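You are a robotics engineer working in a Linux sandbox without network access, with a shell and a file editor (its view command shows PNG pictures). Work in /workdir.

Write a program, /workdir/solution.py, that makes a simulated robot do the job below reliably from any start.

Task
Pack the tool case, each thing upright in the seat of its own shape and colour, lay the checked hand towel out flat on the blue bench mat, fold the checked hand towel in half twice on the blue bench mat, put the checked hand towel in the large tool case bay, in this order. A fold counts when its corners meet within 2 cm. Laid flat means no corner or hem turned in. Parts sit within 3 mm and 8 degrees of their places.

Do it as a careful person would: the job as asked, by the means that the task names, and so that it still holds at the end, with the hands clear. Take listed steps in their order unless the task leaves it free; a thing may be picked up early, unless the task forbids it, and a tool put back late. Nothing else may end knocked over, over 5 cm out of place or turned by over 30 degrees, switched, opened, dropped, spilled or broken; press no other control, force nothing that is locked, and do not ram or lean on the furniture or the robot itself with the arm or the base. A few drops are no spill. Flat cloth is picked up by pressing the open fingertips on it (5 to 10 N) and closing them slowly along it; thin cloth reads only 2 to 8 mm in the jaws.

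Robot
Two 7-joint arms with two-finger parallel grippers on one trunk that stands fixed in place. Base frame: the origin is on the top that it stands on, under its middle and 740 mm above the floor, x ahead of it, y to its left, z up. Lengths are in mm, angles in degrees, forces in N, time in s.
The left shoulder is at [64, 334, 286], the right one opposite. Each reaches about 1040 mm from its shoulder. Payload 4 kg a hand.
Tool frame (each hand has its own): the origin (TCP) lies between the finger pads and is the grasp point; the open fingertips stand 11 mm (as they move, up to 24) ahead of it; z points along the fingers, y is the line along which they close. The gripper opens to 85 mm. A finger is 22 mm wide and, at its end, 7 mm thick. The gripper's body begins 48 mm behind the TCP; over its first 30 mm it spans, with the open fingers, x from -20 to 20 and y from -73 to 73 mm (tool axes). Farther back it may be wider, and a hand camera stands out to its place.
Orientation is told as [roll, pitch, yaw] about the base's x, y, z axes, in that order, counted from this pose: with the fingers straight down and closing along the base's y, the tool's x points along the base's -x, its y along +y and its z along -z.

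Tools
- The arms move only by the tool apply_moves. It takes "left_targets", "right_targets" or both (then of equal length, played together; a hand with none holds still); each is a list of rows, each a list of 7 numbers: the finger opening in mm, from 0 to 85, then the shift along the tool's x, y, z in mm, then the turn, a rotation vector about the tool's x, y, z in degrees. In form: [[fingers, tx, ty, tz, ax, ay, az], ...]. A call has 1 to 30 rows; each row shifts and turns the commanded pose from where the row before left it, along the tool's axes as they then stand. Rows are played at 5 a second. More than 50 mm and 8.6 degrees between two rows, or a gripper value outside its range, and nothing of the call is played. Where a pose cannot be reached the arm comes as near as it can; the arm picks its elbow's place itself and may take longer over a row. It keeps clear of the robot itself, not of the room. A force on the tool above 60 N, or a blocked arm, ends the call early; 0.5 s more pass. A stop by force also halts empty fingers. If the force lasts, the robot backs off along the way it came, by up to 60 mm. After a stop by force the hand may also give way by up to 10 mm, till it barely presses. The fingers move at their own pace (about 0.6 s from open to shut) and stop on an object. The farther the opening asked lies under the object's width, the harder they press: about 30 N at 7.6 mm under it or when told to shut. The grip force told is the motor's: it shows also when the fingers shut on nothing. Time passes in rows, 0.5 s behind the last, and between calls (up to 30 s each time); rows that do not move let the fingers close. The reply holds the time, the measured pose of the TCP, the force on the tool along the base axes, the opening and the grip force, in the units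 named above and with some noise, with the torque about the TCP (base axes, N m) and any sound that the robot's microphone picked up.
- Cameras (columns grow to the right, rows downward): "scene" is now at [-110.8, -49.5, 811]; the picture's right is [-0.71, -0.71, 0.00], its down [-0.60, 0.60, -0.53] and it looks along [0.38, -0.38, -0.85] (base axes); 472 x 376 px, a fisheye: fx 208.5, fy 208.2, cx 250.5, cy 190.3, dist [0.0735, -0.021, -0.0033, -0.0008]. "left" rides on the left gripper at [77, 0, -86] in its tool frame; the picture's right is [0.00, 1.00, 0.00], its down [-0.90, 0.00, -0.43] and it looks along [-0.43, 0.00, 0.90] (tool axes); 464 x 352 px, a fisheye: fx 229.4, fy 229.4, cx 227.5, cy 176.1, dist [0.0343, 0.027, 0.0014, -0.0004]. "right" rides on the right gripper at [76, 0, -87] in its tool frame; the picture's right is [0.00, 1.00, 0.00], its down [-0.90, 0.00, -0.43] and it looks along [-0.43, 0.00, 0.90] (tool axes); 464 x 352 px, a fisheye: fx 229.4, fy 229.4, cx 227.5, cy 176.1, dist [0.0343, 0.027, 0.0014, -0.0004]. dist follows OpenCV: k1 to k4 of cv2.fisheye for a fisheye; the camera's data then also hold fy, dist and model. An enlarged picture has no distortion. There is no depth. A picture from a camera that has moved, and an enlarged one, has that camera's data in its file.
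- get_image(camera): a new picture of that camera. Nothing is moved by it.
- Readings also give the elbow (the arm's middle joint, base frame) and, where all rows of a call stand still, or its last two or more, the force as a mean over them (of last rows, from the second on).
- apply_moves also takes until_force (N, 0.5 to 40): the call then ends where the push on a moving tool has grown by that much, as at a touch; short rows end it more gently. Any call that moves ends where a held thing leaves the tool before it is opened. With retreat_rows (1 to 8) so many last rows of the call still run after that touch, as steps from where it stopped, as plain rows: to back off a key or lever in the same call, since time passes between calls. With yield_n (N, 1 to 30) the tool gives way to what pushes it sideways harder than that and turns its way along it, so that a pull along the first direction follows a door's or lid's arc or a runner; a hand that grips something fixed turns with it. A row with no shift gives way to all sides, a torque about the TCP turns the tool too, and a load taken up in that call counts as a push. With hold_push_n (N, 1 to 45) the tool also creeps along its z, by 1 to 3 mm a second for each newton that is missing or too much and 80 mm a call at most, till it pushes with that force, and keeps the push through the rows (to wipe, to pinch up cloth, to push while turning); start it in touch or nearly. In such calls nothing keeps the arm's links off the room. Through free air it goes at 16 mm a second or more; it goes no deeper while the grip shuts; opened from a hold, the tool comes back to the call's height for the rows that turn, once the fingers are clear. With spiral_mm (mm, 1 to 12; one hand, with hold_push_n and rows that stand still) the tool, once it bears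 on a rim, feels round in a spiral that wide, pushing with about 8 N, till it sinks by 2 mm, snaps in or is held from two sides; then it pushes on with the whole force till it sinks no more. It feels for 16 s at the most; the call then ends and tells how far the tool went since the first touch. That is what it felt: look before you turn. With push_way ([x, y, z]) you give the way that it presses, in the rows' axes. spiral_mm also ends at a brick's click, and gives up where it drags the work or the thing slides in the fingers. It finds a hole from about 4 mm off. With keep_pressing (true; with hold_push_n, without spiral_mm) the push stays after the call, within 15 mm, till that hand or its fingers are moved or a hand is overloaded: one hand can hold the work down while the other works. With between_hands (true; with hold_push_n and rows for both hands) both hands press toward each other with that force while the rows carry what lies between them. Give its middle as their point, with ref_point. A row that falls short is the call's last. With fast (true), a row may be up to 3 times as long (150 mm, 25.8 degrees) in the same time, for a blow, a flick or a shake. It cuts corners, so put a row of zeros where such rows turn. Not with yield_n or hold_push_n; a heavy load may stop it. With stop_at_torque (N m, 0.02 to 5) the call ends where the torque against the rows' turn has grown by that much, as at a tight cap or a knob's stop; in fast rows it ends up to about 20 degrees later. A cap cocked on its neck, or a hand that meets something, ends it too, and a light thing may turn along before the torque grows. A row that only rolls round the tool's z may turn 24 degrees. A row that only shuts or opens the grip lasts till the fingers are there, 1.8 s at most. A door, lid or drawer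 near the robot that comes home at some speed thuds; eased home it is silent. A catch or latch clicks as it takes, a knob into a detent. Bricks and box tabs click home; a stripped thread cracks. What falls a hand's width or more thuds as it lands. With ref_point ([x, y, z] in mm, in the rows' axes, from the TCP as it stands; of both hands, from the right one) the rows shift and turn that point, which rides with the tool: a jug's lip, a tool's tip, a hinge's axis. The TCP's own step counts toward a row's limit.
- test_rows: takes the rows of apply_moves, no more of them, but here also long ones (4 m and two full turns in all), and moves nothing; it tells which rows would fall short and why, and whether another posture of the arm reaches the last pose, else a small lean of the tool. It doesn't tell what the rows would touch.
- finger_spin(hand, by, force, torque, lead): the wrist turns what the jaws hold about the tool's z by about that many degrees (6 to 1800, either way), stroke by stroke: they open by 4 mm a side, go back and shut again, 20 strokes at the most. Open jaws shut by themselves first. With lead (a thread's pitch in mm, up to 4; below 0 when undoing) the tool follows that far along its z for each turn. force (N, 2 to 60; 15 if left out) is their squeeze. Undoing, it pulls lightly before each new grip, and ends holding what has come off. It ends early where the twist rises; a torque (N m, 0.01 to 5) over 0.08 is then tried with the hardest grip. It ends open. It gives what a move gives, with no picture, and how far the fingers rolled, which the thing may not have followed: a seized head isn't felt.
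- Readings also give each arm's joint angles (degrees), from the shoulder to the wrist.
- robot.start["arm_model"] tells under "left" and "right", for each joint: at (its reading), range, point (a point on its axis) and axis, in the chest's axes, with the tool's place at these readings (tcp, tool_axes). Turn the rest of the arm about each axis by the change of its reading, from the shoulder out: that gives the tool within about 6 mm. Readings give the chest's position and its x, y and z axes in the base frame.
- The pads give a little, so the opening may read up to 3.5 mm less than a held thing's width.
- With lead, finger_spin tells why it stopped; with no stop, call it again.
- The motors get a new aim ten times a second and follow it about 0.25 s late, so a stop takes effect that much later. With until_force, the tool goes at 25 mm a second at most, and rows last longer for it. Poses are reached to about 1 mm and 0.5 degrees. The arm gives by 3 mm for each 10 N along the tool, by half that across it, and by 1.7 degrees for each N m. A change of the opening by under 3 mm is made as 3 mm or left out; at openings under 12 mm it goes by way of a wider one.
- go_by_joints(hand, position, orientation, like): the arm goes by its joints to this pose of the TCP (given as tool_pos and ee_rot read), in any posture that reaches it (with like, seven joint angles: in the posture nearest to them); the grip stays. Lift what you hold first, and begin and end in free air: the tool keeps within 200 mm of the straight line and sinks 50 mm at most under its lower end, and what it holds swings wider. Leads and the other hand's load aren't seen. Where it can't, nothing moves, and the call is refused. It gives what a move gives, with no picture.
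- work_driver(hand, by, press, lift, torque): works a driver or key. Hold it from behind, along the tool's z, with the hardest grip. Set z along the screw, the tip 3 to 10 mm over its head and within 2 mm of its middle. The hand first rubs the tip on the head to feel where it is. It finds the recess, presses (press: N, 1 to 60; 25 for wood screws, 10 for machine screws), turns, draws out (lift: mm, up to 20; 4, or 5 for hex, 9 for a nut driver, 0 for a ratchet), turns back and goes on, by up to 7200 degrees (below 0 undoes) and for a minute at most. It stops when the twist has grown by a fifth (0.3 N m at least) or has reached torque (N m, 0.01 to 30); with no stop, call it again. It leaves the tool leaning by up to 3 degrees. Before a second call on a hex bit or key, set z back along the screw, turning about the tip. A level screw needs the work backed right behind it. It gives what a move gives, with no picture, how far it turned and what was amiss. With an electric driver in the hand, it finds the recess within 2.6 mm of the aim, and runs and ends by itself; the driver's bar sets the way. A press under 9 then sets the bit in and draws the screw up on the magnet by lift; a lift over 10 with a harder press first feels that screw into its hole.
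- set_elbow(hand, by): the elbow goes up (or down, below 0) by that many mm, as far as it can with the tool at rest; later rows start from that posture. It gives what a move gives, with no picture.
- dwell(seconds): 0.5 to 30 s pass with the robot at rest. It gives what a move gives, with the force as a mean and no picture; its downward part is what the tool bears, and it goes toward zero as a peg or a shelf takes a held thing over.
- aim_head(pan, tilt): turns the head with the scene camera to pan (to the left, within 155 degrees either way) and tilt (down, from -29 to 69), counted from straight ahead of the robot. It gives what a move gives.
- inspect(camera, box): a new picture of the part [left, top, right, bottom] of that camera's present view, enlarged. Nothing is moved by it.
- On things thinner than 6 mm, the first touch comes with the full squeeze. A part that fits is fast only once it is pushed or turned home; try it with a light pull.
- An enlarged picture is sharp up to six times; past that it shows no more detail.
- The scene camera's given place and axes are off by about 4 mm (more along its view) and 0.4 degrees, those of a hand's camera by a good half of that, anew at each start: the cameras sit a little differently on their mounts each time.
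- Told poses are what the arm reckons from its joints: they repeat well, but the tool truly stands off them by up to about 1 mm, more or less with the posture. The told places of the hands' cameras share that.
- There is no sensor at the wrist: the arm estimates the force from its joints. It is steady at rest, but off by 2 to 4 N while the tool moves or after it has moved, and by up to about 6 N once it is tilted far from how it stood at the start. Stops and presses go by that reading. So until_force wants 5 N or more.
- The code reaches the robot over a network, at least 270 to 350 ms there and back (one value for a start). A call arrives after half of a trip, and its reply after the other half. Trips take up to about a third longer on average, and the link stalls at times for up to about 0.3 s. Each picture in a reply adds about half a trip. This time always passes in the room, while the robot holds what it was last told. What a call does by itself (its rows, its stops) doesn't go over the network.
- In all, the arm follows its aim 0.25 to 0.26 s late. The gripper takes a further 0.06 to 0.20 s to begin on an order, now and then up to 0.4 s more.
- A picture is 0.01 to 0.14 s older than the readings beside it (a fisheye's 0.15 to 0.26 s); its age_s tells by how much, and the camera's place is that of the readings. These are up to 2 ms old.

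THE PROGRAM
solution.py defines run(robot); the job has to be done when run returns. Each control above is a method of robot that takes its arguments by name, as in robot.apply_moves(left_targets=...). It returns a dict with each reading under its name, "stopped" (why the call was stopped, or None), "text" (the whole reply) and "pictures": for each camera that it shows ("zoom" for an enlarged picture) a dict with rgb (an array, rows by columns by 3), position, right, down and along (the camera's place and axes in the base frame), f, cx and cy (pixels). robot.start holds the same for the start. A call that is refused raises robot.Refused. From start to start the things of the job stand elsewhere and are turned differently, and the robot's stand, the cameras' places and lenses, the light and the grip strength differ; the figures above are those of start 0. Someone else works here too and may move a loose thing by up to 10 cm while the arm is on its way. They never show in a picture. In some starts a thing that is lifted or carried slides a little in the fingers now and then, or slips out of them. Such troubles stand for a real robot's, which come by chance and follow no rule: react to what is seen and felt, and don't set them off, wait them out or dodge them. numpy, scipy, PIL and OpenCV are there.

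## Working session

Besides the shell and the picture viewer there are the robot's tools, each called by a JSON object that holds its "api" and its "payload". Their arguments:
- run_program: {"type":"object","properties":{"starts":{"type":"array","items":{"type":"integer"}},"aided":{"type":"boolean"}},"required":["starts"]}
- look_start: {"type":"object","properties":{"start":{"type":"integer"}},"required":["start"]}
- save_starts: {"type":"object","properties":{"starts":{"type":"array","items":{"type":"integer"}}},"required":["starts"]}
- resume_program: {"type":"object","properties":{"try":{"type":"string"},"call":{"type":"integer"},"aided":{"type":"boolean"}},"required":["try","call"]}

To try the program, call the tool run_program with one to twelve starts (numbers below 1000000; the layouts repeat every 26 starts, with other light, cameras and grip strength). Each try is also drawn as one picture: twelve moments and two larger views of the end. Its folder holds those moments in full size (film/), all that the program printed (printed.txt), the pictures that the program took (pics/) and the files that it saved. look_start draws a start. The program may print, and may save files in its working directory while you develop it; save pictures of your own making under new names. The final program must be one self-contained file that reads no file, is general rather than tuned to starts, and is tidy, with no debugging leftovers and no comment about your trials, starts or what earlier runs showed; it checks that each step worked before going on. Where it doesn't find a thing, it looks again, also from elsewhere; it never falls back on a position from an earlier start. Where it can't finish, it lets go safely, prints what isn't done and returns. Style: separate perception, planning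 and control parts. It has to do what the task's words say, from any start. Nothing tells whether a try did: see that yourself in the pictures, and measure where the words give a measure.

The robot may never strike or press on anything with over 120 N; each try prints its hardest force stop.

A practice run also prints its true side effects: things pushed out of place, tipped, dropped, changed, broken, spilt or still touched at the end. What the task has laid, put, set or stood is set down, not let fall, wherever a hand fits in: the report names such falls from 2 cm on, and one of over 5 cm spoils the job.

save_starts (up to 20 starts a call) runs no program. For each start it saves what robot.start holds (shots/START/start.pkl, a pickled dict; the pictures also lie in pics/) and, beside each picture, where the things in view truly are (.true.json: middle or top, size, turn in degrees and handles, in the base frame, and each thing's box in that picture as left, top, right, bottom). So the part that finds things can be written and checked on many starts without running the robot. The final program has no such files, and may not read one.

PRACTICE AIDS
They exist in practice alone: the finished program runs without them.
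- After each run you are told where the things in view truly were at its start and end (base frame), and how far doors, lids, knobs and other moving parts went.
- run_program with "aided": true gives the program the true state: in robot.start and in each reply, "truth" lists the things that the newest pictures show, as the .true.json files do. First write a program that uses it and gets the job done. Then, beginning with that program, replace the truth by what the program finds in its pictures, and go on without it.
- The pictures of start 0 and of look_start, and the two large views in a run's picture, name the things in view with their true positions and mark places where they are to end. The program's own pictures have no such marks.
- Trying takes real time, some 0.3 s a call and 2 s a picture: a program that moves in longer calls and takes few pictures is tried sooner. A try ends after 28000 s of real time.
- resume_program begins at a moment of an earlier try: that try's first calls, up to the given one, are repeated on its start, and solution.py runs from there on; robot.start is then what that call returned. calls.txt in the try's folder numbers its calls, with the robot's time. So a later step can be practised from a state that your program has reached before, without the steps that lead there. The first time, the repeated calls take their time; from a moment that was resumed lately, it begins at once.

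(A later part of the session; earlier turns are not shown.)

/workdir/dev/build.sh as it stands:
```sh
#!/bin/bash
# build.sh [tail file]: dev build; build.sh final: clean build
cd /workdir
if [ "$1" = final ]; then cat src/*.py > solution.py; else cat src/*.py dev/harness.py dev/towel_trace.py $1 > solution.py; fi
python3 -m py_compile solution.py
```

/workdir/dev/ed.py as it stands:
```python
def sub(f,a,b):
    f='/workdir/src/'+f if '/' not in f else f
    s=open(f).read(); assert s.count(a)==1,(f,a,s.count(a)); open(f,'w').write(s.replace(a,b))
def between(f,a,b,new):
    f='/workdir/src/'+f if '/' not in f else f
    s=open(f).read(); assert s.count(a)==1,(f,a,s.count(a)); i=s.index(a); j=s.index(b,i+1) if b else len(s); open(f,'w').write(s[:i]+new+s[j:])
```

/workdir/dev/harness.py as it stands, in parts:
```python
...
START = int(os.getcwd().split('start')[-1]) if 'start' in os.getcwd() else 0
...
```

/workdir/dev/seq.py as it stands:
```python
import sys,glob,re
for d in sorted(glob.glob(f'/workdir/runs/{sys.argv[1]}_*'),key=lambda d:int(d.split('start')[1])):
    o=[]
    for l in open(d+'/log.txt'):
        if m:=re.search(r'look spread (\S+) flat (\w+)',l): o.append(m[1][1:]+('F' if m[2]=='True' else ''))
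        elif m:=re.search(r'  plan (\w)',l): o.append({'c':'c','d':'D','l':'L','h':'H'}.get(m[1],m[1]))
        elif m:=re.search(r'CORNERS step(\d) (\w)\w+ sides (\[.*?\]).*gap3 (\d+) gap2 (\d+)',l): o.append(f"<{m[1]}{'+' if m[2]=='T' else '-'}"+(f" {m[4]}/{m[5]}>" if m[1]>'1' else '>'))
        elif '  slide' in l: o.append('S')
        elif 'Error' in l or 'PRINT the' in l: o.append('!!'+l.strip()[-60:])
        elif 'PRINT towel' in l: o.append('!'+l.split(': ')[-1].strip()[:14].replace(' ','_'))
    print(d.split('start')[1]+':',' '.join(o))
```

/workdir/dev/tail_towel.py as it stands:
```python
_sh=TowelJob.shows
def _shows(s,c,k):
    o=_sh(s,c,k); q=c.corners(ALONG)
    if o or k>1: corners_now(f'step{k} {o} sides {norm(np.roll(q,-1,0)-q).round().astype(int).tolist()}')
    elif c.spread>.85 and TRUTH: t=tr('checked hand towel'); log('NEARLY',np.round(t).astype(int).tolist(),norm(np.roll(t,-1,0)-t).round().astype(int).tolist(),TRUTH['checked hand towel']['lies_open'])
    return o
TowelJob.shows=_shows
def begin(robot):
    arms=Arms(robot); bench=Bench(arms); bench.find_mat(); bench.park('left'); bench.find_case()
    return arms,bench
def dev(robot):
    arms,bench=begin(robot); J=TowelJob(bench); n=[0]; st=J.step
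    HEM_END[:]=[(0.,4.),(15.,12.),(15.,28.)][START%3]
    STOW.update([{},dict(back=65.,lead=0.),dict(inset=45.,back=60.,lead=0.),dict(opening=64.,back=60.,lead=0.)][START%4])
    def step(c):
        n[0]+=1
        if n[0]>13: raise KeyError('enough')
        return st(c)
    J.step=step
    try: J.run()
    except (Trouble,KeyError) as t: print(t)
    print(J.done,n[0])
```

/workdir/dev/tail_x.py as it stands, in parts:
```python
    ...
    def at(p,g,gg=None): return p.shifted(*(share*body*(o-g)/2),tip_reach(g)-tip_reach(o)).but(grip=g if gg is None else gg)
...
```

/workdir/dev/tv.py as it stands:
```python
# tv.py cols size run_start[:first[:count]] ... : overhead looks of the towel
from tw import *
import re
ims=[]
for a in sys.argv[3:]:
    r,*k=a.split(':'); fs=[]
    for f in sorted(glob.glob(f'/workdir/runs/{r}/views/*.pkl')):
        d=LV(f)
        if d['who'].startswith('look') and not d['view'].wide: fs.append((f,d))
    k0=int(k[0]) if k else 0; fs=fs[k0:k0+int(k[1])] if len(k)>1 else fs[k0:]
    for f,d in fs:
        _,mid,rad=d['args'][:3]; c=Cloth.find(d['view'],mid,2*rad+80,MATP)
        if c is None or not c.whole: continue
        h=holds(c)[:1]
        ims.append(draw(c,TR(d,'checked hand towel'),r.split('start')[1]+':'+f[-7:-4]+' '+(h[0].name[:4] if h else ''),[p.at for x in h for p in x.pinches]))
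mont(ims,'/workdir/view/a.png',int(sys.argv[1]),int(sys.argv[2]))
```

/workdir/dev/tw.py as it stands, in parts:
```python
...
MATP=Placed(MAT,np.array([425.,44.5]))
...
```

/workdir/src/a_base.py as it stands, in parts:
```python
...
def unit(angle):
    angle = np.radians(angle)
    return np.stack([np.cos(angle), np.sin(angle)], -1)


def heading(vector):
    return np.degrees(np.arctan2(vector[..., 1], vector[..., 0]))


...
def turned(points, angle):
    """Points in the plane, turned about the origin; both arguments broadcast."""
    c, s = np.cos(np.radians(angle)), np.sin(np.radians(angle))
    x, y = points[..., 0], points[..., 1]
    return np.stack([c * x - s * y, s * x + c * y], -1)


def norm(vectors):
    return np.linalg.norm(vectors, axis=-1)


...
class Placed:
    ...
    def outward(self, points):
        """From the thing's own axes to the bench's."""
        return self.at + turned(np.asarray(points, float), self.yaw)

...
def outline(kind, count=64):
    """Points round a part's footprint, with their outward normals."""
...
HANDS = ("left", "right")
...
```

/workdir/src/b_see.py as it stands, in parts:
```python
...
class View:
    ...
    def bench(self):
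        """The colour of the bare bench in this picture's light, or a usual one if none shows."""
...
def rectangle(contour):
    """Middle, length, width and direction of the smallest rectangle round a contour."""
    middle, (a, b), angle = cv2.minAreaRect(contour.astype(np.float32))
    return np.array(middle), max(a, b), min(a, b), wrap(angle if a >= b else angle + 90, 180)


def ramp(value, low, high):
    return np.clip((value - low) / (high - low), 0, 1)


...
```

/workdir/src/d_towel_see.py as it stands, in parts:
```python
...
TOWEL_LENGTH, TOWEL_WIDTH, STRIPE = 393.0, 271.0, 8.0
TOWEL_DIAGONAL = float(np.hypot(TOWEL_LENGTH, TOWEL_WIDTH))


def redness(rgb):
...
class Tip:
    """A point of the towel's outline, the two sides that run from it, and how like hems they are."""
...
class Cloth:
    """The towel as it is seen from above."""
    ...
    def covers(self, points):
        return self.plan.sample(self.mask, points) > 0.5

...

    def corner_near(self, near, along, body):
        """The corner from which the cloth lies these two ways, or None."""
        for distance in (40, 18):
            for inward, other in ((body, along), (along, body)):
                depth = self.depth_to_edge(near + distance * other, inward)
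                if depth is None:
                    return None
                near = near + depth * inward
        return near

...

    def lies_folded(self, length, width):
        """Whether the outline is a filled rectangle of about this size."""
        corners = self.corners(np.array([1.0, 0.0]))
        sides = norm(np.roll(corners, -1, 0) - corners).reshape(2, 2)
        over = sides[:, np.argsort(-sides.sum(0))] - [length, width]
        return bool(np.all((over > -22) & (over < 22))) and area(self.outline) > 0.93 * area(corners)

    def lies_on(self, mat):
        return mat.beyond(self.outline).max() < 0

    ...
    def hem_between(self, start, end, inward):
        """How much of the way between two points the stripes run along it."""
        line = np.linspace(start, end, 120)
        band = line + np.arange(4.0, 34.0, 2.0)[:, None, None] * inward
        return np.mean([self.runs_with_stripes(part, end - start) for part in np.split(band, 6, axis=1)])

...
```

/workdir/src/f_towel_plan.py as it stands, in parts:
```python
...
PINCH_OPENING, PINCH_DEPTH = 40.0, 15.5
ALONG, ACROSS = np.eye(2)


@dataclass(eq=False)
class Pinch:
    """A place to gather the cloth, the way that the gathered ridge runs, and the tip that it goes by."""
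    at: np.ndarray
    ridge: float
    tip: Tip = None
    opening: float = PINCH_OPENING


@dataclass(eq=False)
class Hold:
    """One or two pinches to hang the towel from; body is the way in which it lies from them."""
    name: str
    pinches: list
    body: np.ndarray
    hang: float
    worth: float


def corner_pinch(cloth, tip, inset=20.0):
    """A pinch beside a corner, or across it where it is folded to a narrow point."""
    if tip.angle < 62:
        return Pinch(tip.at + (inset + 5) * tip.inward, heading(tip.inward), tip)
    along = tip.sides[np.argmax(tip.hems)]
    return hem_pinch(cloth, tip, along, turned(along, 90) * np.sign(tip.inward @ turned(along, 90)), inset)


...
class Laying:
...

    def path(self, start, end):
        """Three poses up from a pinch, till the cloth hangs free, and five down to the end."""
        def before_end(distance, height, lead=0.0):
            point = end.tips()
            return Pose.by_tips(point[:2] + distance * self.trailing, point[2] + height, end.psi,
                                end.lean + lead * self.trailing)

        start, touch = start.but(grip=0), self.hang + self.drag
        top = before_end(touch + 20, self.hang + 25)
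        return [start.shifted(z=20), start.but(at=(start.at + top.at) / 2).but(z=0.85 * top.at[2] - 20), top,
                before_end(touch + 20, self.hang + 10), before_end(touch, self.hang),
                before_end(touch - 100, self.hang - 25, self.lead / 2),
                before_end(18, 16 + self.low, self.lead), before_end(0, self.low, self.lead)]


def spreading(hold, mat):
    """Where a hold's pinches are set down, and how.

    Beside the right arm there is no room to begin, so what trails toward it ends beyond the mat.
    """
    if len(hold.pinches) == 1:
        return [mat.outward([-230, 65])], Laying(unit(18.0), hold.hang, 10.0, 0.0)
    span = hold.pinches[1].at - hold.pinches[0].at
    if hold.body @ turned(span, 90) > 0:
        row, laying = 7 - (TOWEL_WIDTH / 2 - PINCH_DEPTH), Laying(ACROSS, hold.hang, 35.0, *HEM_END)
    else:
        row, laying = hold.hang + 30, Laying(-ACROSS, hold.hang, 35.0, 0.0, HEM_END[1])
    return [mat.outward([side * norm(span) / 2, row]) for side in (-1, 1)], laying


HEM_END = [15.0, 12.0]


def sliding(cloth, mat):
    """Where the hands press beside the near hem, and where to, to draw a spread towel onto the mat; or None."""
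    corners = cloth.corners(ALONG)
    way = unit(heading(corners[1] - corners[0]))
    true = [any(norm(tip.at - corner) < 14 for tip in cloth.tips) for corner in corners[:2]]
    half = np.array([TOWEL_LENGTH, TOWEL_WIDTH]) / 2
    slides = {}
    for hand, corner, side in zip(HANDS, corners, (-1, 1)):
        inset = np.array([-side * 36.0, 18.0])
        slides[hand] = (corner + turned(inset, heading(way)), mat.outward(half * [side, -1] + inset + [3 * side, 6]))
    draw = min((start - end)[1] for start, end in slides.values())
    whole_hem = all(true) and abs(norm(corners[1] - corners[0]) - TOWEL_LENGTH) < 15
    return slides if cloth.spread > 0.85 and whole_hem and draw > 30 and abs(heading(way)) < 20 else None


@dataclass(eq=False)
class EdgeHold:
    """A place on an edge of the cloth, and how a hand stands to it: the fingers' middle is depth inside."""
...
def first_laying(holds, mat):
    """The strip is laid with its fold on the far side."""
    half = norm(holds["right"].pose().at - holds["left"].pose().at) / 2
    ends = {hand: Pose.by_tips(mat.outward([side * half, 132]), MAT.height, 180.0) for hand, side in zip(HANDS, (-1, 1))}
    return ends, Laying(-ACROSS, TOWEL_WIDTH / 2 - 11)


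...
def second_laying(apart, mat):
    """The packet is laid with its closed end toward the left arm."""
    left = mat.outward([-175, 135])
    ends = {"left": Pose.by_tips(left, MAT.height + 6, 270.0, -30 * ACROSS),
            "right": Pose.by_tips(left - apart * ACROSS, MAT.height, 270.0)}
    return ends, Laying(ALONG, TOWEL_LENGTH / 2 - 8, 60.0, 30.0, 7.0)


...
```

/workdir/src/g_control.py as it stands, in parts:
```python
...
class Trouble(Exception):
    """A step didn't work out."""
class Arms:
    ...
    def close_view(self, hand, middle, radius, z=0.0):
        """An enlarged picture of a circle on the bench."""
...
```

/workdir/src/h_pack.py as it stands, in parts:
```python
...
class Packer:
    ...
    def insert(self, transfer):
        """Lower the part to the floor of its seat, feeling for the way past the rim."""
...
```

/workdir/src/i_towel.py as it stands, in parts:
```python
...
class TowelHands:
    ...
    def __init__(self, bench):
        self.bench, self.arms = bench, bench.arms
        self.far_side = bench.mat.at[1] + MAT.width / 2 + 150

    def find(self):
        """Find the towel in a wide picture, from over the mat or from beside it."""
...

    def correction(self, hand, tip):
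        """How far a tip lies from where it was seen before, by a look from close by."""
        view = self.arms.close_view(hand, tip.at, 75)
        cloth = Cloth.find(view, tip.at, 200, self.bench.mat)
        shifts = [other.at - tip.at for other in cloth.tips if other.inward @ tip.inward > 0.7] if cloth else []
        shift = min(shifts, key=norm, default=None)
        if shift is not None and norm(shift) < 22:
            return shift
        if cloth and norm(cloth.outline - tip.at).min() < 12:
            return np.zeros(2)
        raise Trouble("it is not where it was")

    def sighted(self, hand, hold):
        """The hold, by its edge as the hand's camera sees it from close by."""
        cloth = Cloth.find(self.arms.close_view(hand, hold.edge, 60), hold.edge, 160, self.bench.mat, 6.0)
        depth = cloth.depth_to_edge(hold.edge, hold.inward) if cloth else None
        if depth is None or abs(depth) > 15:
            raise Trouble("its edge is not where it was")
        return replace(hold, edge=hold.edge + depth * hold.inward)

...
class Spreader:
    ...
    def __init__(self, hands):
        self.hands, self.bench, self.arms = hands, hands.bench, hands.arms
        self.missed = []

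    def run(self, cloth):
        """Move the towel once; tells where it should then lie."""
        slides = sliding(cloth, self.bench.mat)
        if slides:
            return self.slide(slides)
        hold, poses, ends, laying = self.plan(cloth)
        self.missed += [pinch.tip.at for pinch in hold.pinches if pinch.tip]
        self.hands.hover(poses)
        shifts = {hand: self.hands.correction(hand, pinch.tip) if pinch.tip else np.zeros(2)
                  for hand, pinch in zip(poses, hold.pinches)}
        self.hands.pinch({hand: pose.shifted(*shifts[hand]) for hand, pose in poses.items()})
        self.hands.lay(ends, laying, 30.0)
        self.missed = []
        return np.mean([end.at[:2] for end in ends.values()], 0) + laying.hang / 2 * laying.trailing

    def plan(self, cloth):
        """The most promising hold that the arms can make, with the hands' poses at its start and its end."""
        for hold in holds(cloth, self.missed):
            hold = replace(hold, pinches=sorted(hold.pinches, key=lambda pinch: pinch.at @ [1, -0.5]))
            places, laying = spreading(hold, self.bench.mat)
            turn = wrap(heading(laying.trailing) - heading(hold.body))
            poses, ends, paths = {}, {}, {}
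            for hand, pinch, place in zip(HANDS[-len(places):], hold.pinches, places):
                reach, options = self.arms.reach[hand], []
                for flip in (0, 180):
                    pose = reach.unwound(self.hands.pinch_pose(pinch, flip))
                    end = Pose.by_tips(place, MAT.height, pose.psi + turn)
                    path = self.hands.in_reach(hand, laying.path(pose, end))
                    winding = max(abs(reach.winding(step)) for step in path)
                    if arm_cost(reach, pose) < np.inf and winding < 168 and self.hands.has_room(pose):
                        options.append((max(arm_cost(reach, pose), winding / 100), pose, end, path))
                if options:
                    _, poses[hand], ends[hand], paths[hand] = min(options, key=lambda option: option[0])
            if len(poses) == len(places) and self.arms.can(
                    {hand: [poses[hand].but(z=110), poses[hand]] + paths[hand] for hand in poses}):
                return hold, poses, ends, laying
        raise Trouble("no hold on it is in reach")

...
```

```bash
cd /workdir; python3 - <<'EOF'
import sys; sys.path.insert(0,'dev')
from ed import *
f='src/f_towel_plan.py'
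between(f,'def corner_pinch(','@dataclass(eq=False)\nclass Laying','''PINCH_PLACES = ((20.0, PINCH_DEPTH), (26.0, 30.0), (40.0, PINCH_DEPTH), (45.0, 32.0))


def corner_pinch(cloth, tip, attempt):
    """A pinch beside a corner, or across it where it is folded to a narrow point."""
    if tip.angle < 62:
        return Pinch(tip.at + (25 + 12 * (attempt % 3)) * tip.inward, heading(tip.inward), tip)
    along = tip.sides[np.argmax(tip.hems)]
    return hem_pinch(cloth, tip, along, turned(along, 90) * np.sign(tip.inward @ turned(along, 90)), attempt)


def hem_pinch(cloth, tip, along, body, attempt, beyond=0.0):
    """A pinch on a hem near a tip: at first with the outer finger just off the cloth, then at other places."""
    inset, depth = PINCH_PLACES[attempt % len(PINCH_PLACES)]
    depths = np.arange(-25.0, 30.0)
    line = tip.at + (inset + beyond) * along + np.outer(depths, body)
    on = cloth.covers(line)
    return Pinch(line[np.argmax(on) if on.any() else 25] + depth * body, heading(along), tip)


def holds(cloth, missed=(), done=()):
    """The ways to pick the towel up that should open it further, the most promising first.

    missed lists the places at which pinches have come to nothing, done the names of the holds made so far.
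    """
    def misses(*tips):
        return sum(norm(tip.at - place) < 30 for tip in tips for place in missed)

    def repeats(name):
        return next((count for count, other in enumerate(reversed(done)) if other != name), len(done))

    found = []
    for a, b in cloth.long_sides():
        way, turned_in = unit(heading(b.at - a.at)), [cloth.turned_in(tip.at) for tip in (a, b)]
        pinches = [hem_pinch(cloth, tip, sign * way, turned(way, 90), misses(tip), 1.4 * max(0.0, missing - 8))
                   for tip, sign, missing in zip((a, b), (1, -1), turned_in)]
        worth = 7 + 0.3 * way[0] - sum(turned_in) / 12 - misses(a, b) - 0.5 * repeats("side")
        found.append(Hold("side", pinches, turned(way, 90), worth))
    for a, b in permutations(cloth.tips, 2):
        gap, way = norm(b.at - a.at), unit(heading(b.at - a.at))
        side = np.argmax(a.sides @ way)
        body = turned(way, 90) * np.sign(a.sides[1 - side] @ turned(way, 90))
        if -45 < gap - TOWEL_LENGTH < 18 and a.sides[side] @ way > 0.9 and a.sure >= b.sure:
            hem = cloth.hem_between(a.at, b.at, body)
            if max(a.sure, 0.2) * hem > 0.15:
                pinches = [hem_pinch(cloth, a, way, body, misses(a)), hem_pinch(cloth, b, -way, body, misses(b))]
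                found.append(Hold("hem", pinches, body, 1.7 + a.sure + hem + b.sure - misses(a, b) - 0.5 * repeats("hem")))
        if gap > TOWEL_LENGTH + 15 and way[0] > 0:
            pinches = [corner_pinch(cloth, tip, misses(tip)) for tip in (a, b)]
            worth = 1.5 + ramp(gap, TOWEL_LENGTH, TOWEL_DIAGONAL) + (a.sure + b.sure) / 4
            found.append(Hold("diagonal", pinches, turned(way, -90), worth - 0.5 * misses(a, b) - 0.6 * repeats("diagonal")))
    for tip in cloth.tips:
        worth = tip.sure + norm(tip.at - cloth.middle) / 500 + 0.2 * ramp(tip.angle, 120, 70) - 0.3 * misses(tip)
        held_last = repeats("corner") and tip.at[0] < cloth.outline[:, 0].min() + 40
        pinch = corner_pinch(cloth, tip, misses(tip) + repeats("corner") // 2)
        found.append(Hold("corner", [pinch], tip.inward, worth - 0.6 * held_last))
    found += [Hold("heap", [Pinch(cloth.middle, ridge, opening=60.0)], ALONG, -1.0) for ridge in (0, 90)]
    return sorted(found, key=lambda hold: -hold.worth)


''')
sub(f,"    body: np.ndarray\n    hang: float\n    worth","    body: np.ndarray\n    worth")
between(f,'@dataclass(eq=False)\nclass Laying','    def path(self','''@dataclass(eq=False)
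class Laying:
    """Hanging cloth is let down along a slope, so that it trails flat behind the hands.

    drag is how far its free end is drawn along, brush how far it is first brushed along on a gentler
    slope, lead how far the wrists then lean ahead, and low how high the fingertips stay at the end.
    """
    trailing: np.ndarray
    hang: float
    drag: float
    brush: float = 0.0
    lead: float = 0.0
    low: float = 4.0

''')
sub(f,"before_end(touch - 100, self.hang - 25, self.lead / 2)","before_end(touch - self.brush, self.hang - self.brush / 4, self.lead / 2)")
between(f,'    if len(hold.pinches) == 1:','@dataclass(eq=False)\nclass EdgeHold','''    if len(hold.pinches) == 1:
        return [mat.outward([-230, 32])], Laying(unit(12.0), TOWEL_DIAGONAL, 90.0)
    span = hold.pinches[1].at - hold.pinches[0].at
    if hold.name == "diagonal":
        row, laying = 258, Laying(-ACROSS, 238.0, 25.0)
    elif hold.body @ turned(span, 90) > 0:
        row, laying = FLAT_OFFSET - TOWEL_WIDTH / 2 + 24, Laying(ACROSS, TOWEL_WIDTH - 14, 68.0, low=HEM_END[0])
    else:
        row, laying = 285, Laying(-ACROSS, TOWEL_WIDTH - 14, 35.0, low=HEM_END[0])
    return [mat.outward([side * norm(span) / 2, row]) for side in (-1, 1)], laying


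HEM_END = [4.0]


def sliding(cloth, mat):
    """Where the hands press beside the near hem, and where to, to draw a spread towel onto the mat; or None."""
    for a, b in cloth.long_sides():
        yaw, slides = heading(b.at - a.at), {}
        for hand, tip, side in zip(HANDS, (a, b), (-1, 1)):
            inset = np.array([-side * 36.0, 20.0])
            corner = [side * norm(b.at - a.at) / 2, FLAT_OFFSET - TOWEL_WIDTH / 2]
            slides[hand] = (tip.at + turned(inset, yaw), mat.outward(corner + inset))
        draw = min((start - end)[1] for start, end in slides.values())
        if abs(yaw) < 20 and draw > 30 and max(cloth.turned_in(tip.at) for tip in (a, b)) < 14:
            return slides
    return None


''')
sub(f,"ALONG, ACROSS = np.eye(2)\n","FLAT_OFFSET = 14.0  # from the mat's middle, away from the right arm, so that the left one reaches the near hem\n")
sub('src/d_towel_see.py',"TOWEL_DIAGONAL = float(np.hypot(TOWEL_LENGTH, TOWEL_WIDTH))\n","TOWEL_DIAGONAL = float(np.hypot(TOWEL_LENGTH, TOWEL_WIDTH))\nALONG, ACROSS = np.eye(2)\n")
sub(f,"Laying(-ACROSS, TOWEL_WIDTH / 2 - 11)","Laying(-ACROSS, TOWEL_WIDTH / 2 - 11, 35.0, 100.0, 30.0)")
sub(f,"60.0, 30.0, 7.0)","60.0, 100.0, 30.0, 7.0)")
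g='src/d_towel_see.py'
between(g,'    def corner_near(','    def lies_folded(','''    def turned_in(self, corner):
        """How far the outline stays short of a corner."""
        return norm(self.outline - corner).min()

    def long_sides(self):
        """The ends of both long sides of a towel that is all but spread; the cloth lies to the left of each."""
        if self.spread < 0.84:
            return []
        corners = self.corners(unit(rectangle(self.outline)[3]))
        sides = np.stack([unit(heading(np.roll(corners, step, 0) - corners)) for step in (1, -1)], 1)
        tips = [Tip(corner, pair, np.ones(2)) for corner, pair in zip(corners, sides)]
        return [tips[:2], tips[2:]]

    def lies_flat(self):
        """Whether the outline is the towel's full rectangle, with no corner or hem turned in."""
        middle, length, width, yaw = rectangle(self.outline)
        local = turned(self.outline - middle, -yaw)
        corners = np.array([[-1, -1], [1, -1], [1, 1], [-1, 1]]) * [length / 2, width / 2]
        missing = max(norm(local - corner).min() for corner in corners)
        return self.spread > 0.94 and missing < 18 and length > TOWEL_LENGTH - 10 and width > TOWEL_WIDTH - 10

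''')
sub(g,"self.corners(np.array([1.0, 0.0]))","self.corners(ALONG)")
h='src/i_towel.py'
sub(h,"MAT.width / 2 + 150","MAT.width / 2 + 190")
between(h,'    def correction(','    def sighted(','''    def correction(self, hand, pinch):
        """How far a pinch's tip lies from where it was seen before, by a look from close by."""
        tip = pinch.tip
        cloth = Cloth.find(self.arms.close_view(hand, tip.at, 75), tip.at, 200, self.bench.mat)
        shifts = [other.at - tip.at for other in cloth.tips if other.inward @ tip.inward > 0.7] if cloth else []
        shift = min(shifts, key=norm, default=None)
        if shift is not None and norm(shift) < 22 and abs(cloth.turned_in(pinch.at + shift) - 20) < 14:
            return shift
        if cloth and cloth.covers(pinch.at[None])[0] and cloth.turned_in(pinch.at) < 40:
            return np.zeros(2)
        raise Trouble("it is not where it was")

''')
sub(h," and abs(cloth.turned_in(pinch.at + shift) - 20) < 14","")
sub(h,"correction(hand, pinch.tip) if","correction(hand, pinch) if")
sub(h,"        self.missed = []\n\n    def run","        self.missed, self.done = [], []\n\n    def run")
sub(h,"        self.missed = []\n        return np.mean","        self.missed, self.done = [], self.done + [hold.name]\n        return np.mean")
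sub(h,"holds(cloth, self.missed)","holds(cloth, self.missed, self.done)")
sub('dev/tail_towel.py',"HEM_END[:]=[(0.,4.),(15.,12.),(15.,28.)][START%3]","HEM_END[:]=[[4.,14.,30.][START%3]]")
sub('dev/seq.py',"{'c':'c','d':'D','l':'L','h':'H'}","{'c':'c','d':'D','l':'L','h':'L','s':'R'}")
EOF
grep -n "def rectangle" -A12 src/b_see.py; dev/build.sh dev/tail_towel.py; cd dev; python3 tv.py 9 200 097_start8:1:5 097_start2:1:8 097_start3:7:5 097_start9:10:4 074_start9:4:9 074_start5:3:3 074_start11:3:3 074_start3:5:3 074_start12:3:3 074_start1:12:2
```

```text
122:def rectangle(contour):
123-    """Middle, length, width and direction of the smallest rectangle round a contour."""
124-    middle, (a, b), angle = cv2.minAreaRect(contour.astype(np.float32))
125-    return np.array(middle), max(a, b), min(a, b), wrap(angle if a >= b else angle + 90, 180)
126-
127-
128-def ramp(value, low, high):
129-    return np.clip((value - low) / (high - low), 0, 1)
130-
131-
132-def hue_likeness(rgb, hue, spread, least_saturation):
133-    h, s, v = cv2.split(cv2.cvtColor(rgb, cv2.COLOR_RGB2HSV))
134-    return (ramp(np.abs(wrap(h - hue)), spread + 4, spread - 4)
```

View /workdir/view/a.png

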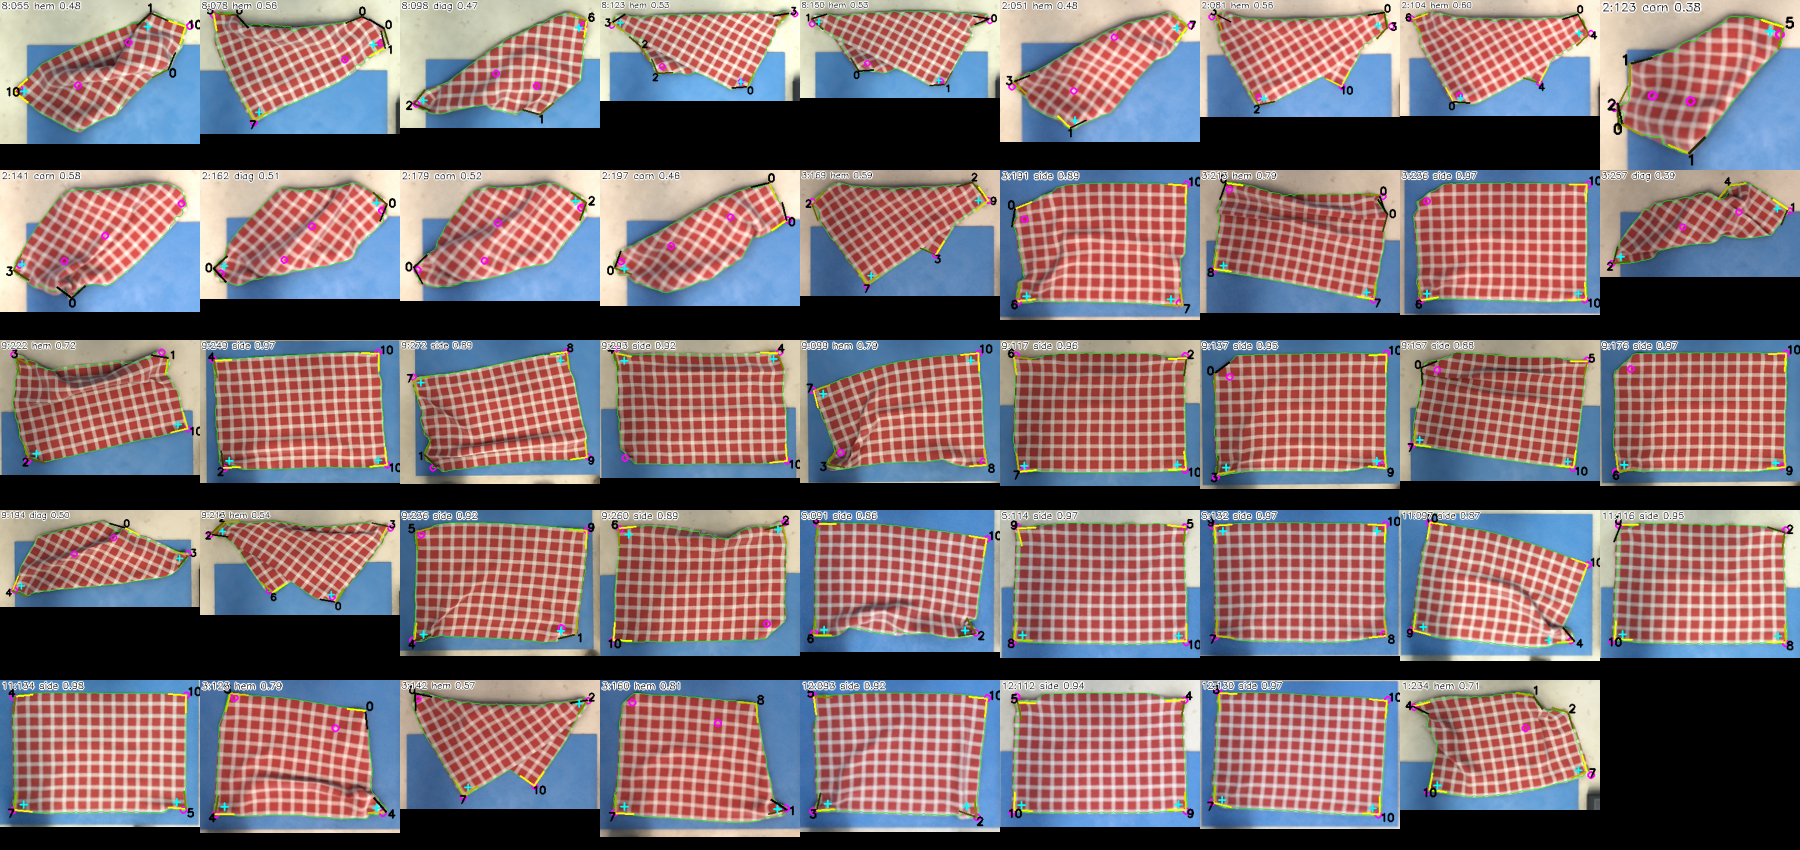

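```bash
cd /workdir; python3 - <<'EOF'
import sys; sys.path.insert(0,'dev')
from ed import *
f='src/f_towel_plan.py'
sub(f,'''        worth = 7 + 0.3 * way[0] - sum(turned_in) / 12 - misses(a, b) - 0.5 * repeats("side")
''','''        worth = 5 + cloth.neatness(a, b) - 0.5 * way[0] * (1 if cloth.lies_on(mat) else -1)
        worth -= misses(a, b) + 0.5 * repeats("side")
''')
sub(f,'''                found.append(Hold("hem", pinches, body, 1.7 + a.sure + hem + b.sure - misses(a, b) - 0.5 * repeats("hem")))
''','''                worth = 0.5 + a.sure + hem + b.sure + 1.2 * ramp(b.angle, 118, 95)
                found.append(Hold("hem", pinches, body, worth - misses(a, b) - 0.5 * repeats("hem")))
''')
sub(f,"def holds(cloth, missed=(), done=()):","def holds(cloth, mat, missed=(), done=()):")
sub('src/i_towel.py',"holds(cloth, self.missed","holds(cloth, self.bench.mat, self.missed")
sub('src/d_towel_see.py','''    def lies_flat(self):''','''    def neatness(self, a, b):
        """Up to 3: how straight and full a long side is, and how square its corners are."""
        sure = sum(max((tip.sure for tip in self.tips if norm(tip.at - end.at) < 18), default=0.0) for end in (a, b))
        short = abs(norm(b.at - a.at) - TOWEL_LENGTH) / 20 + (self.turned_in(a.at) + self.turned_in(b.at)) / 15
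        return sure + self.hem_between(a.at, b.at, a.sides[1]) - short

    def lies_flat(self):''')
sub('dev/tv.py','holds(c)','holds(c,MATP)')
EOF
dev/build.sh dev/tail_towel.py; cd dev; python3 tv.py 9 170 097_start8:1:4 097_start2:1:3 097_start3:8:3 097_start9:10:4 074_start9:4:5 074_start9:11:2 074_start5:3:1 074_start11:3:1 074_start3:5:1 074_start12:3:2 074_start7:3:1
```

```text
(no output)
```

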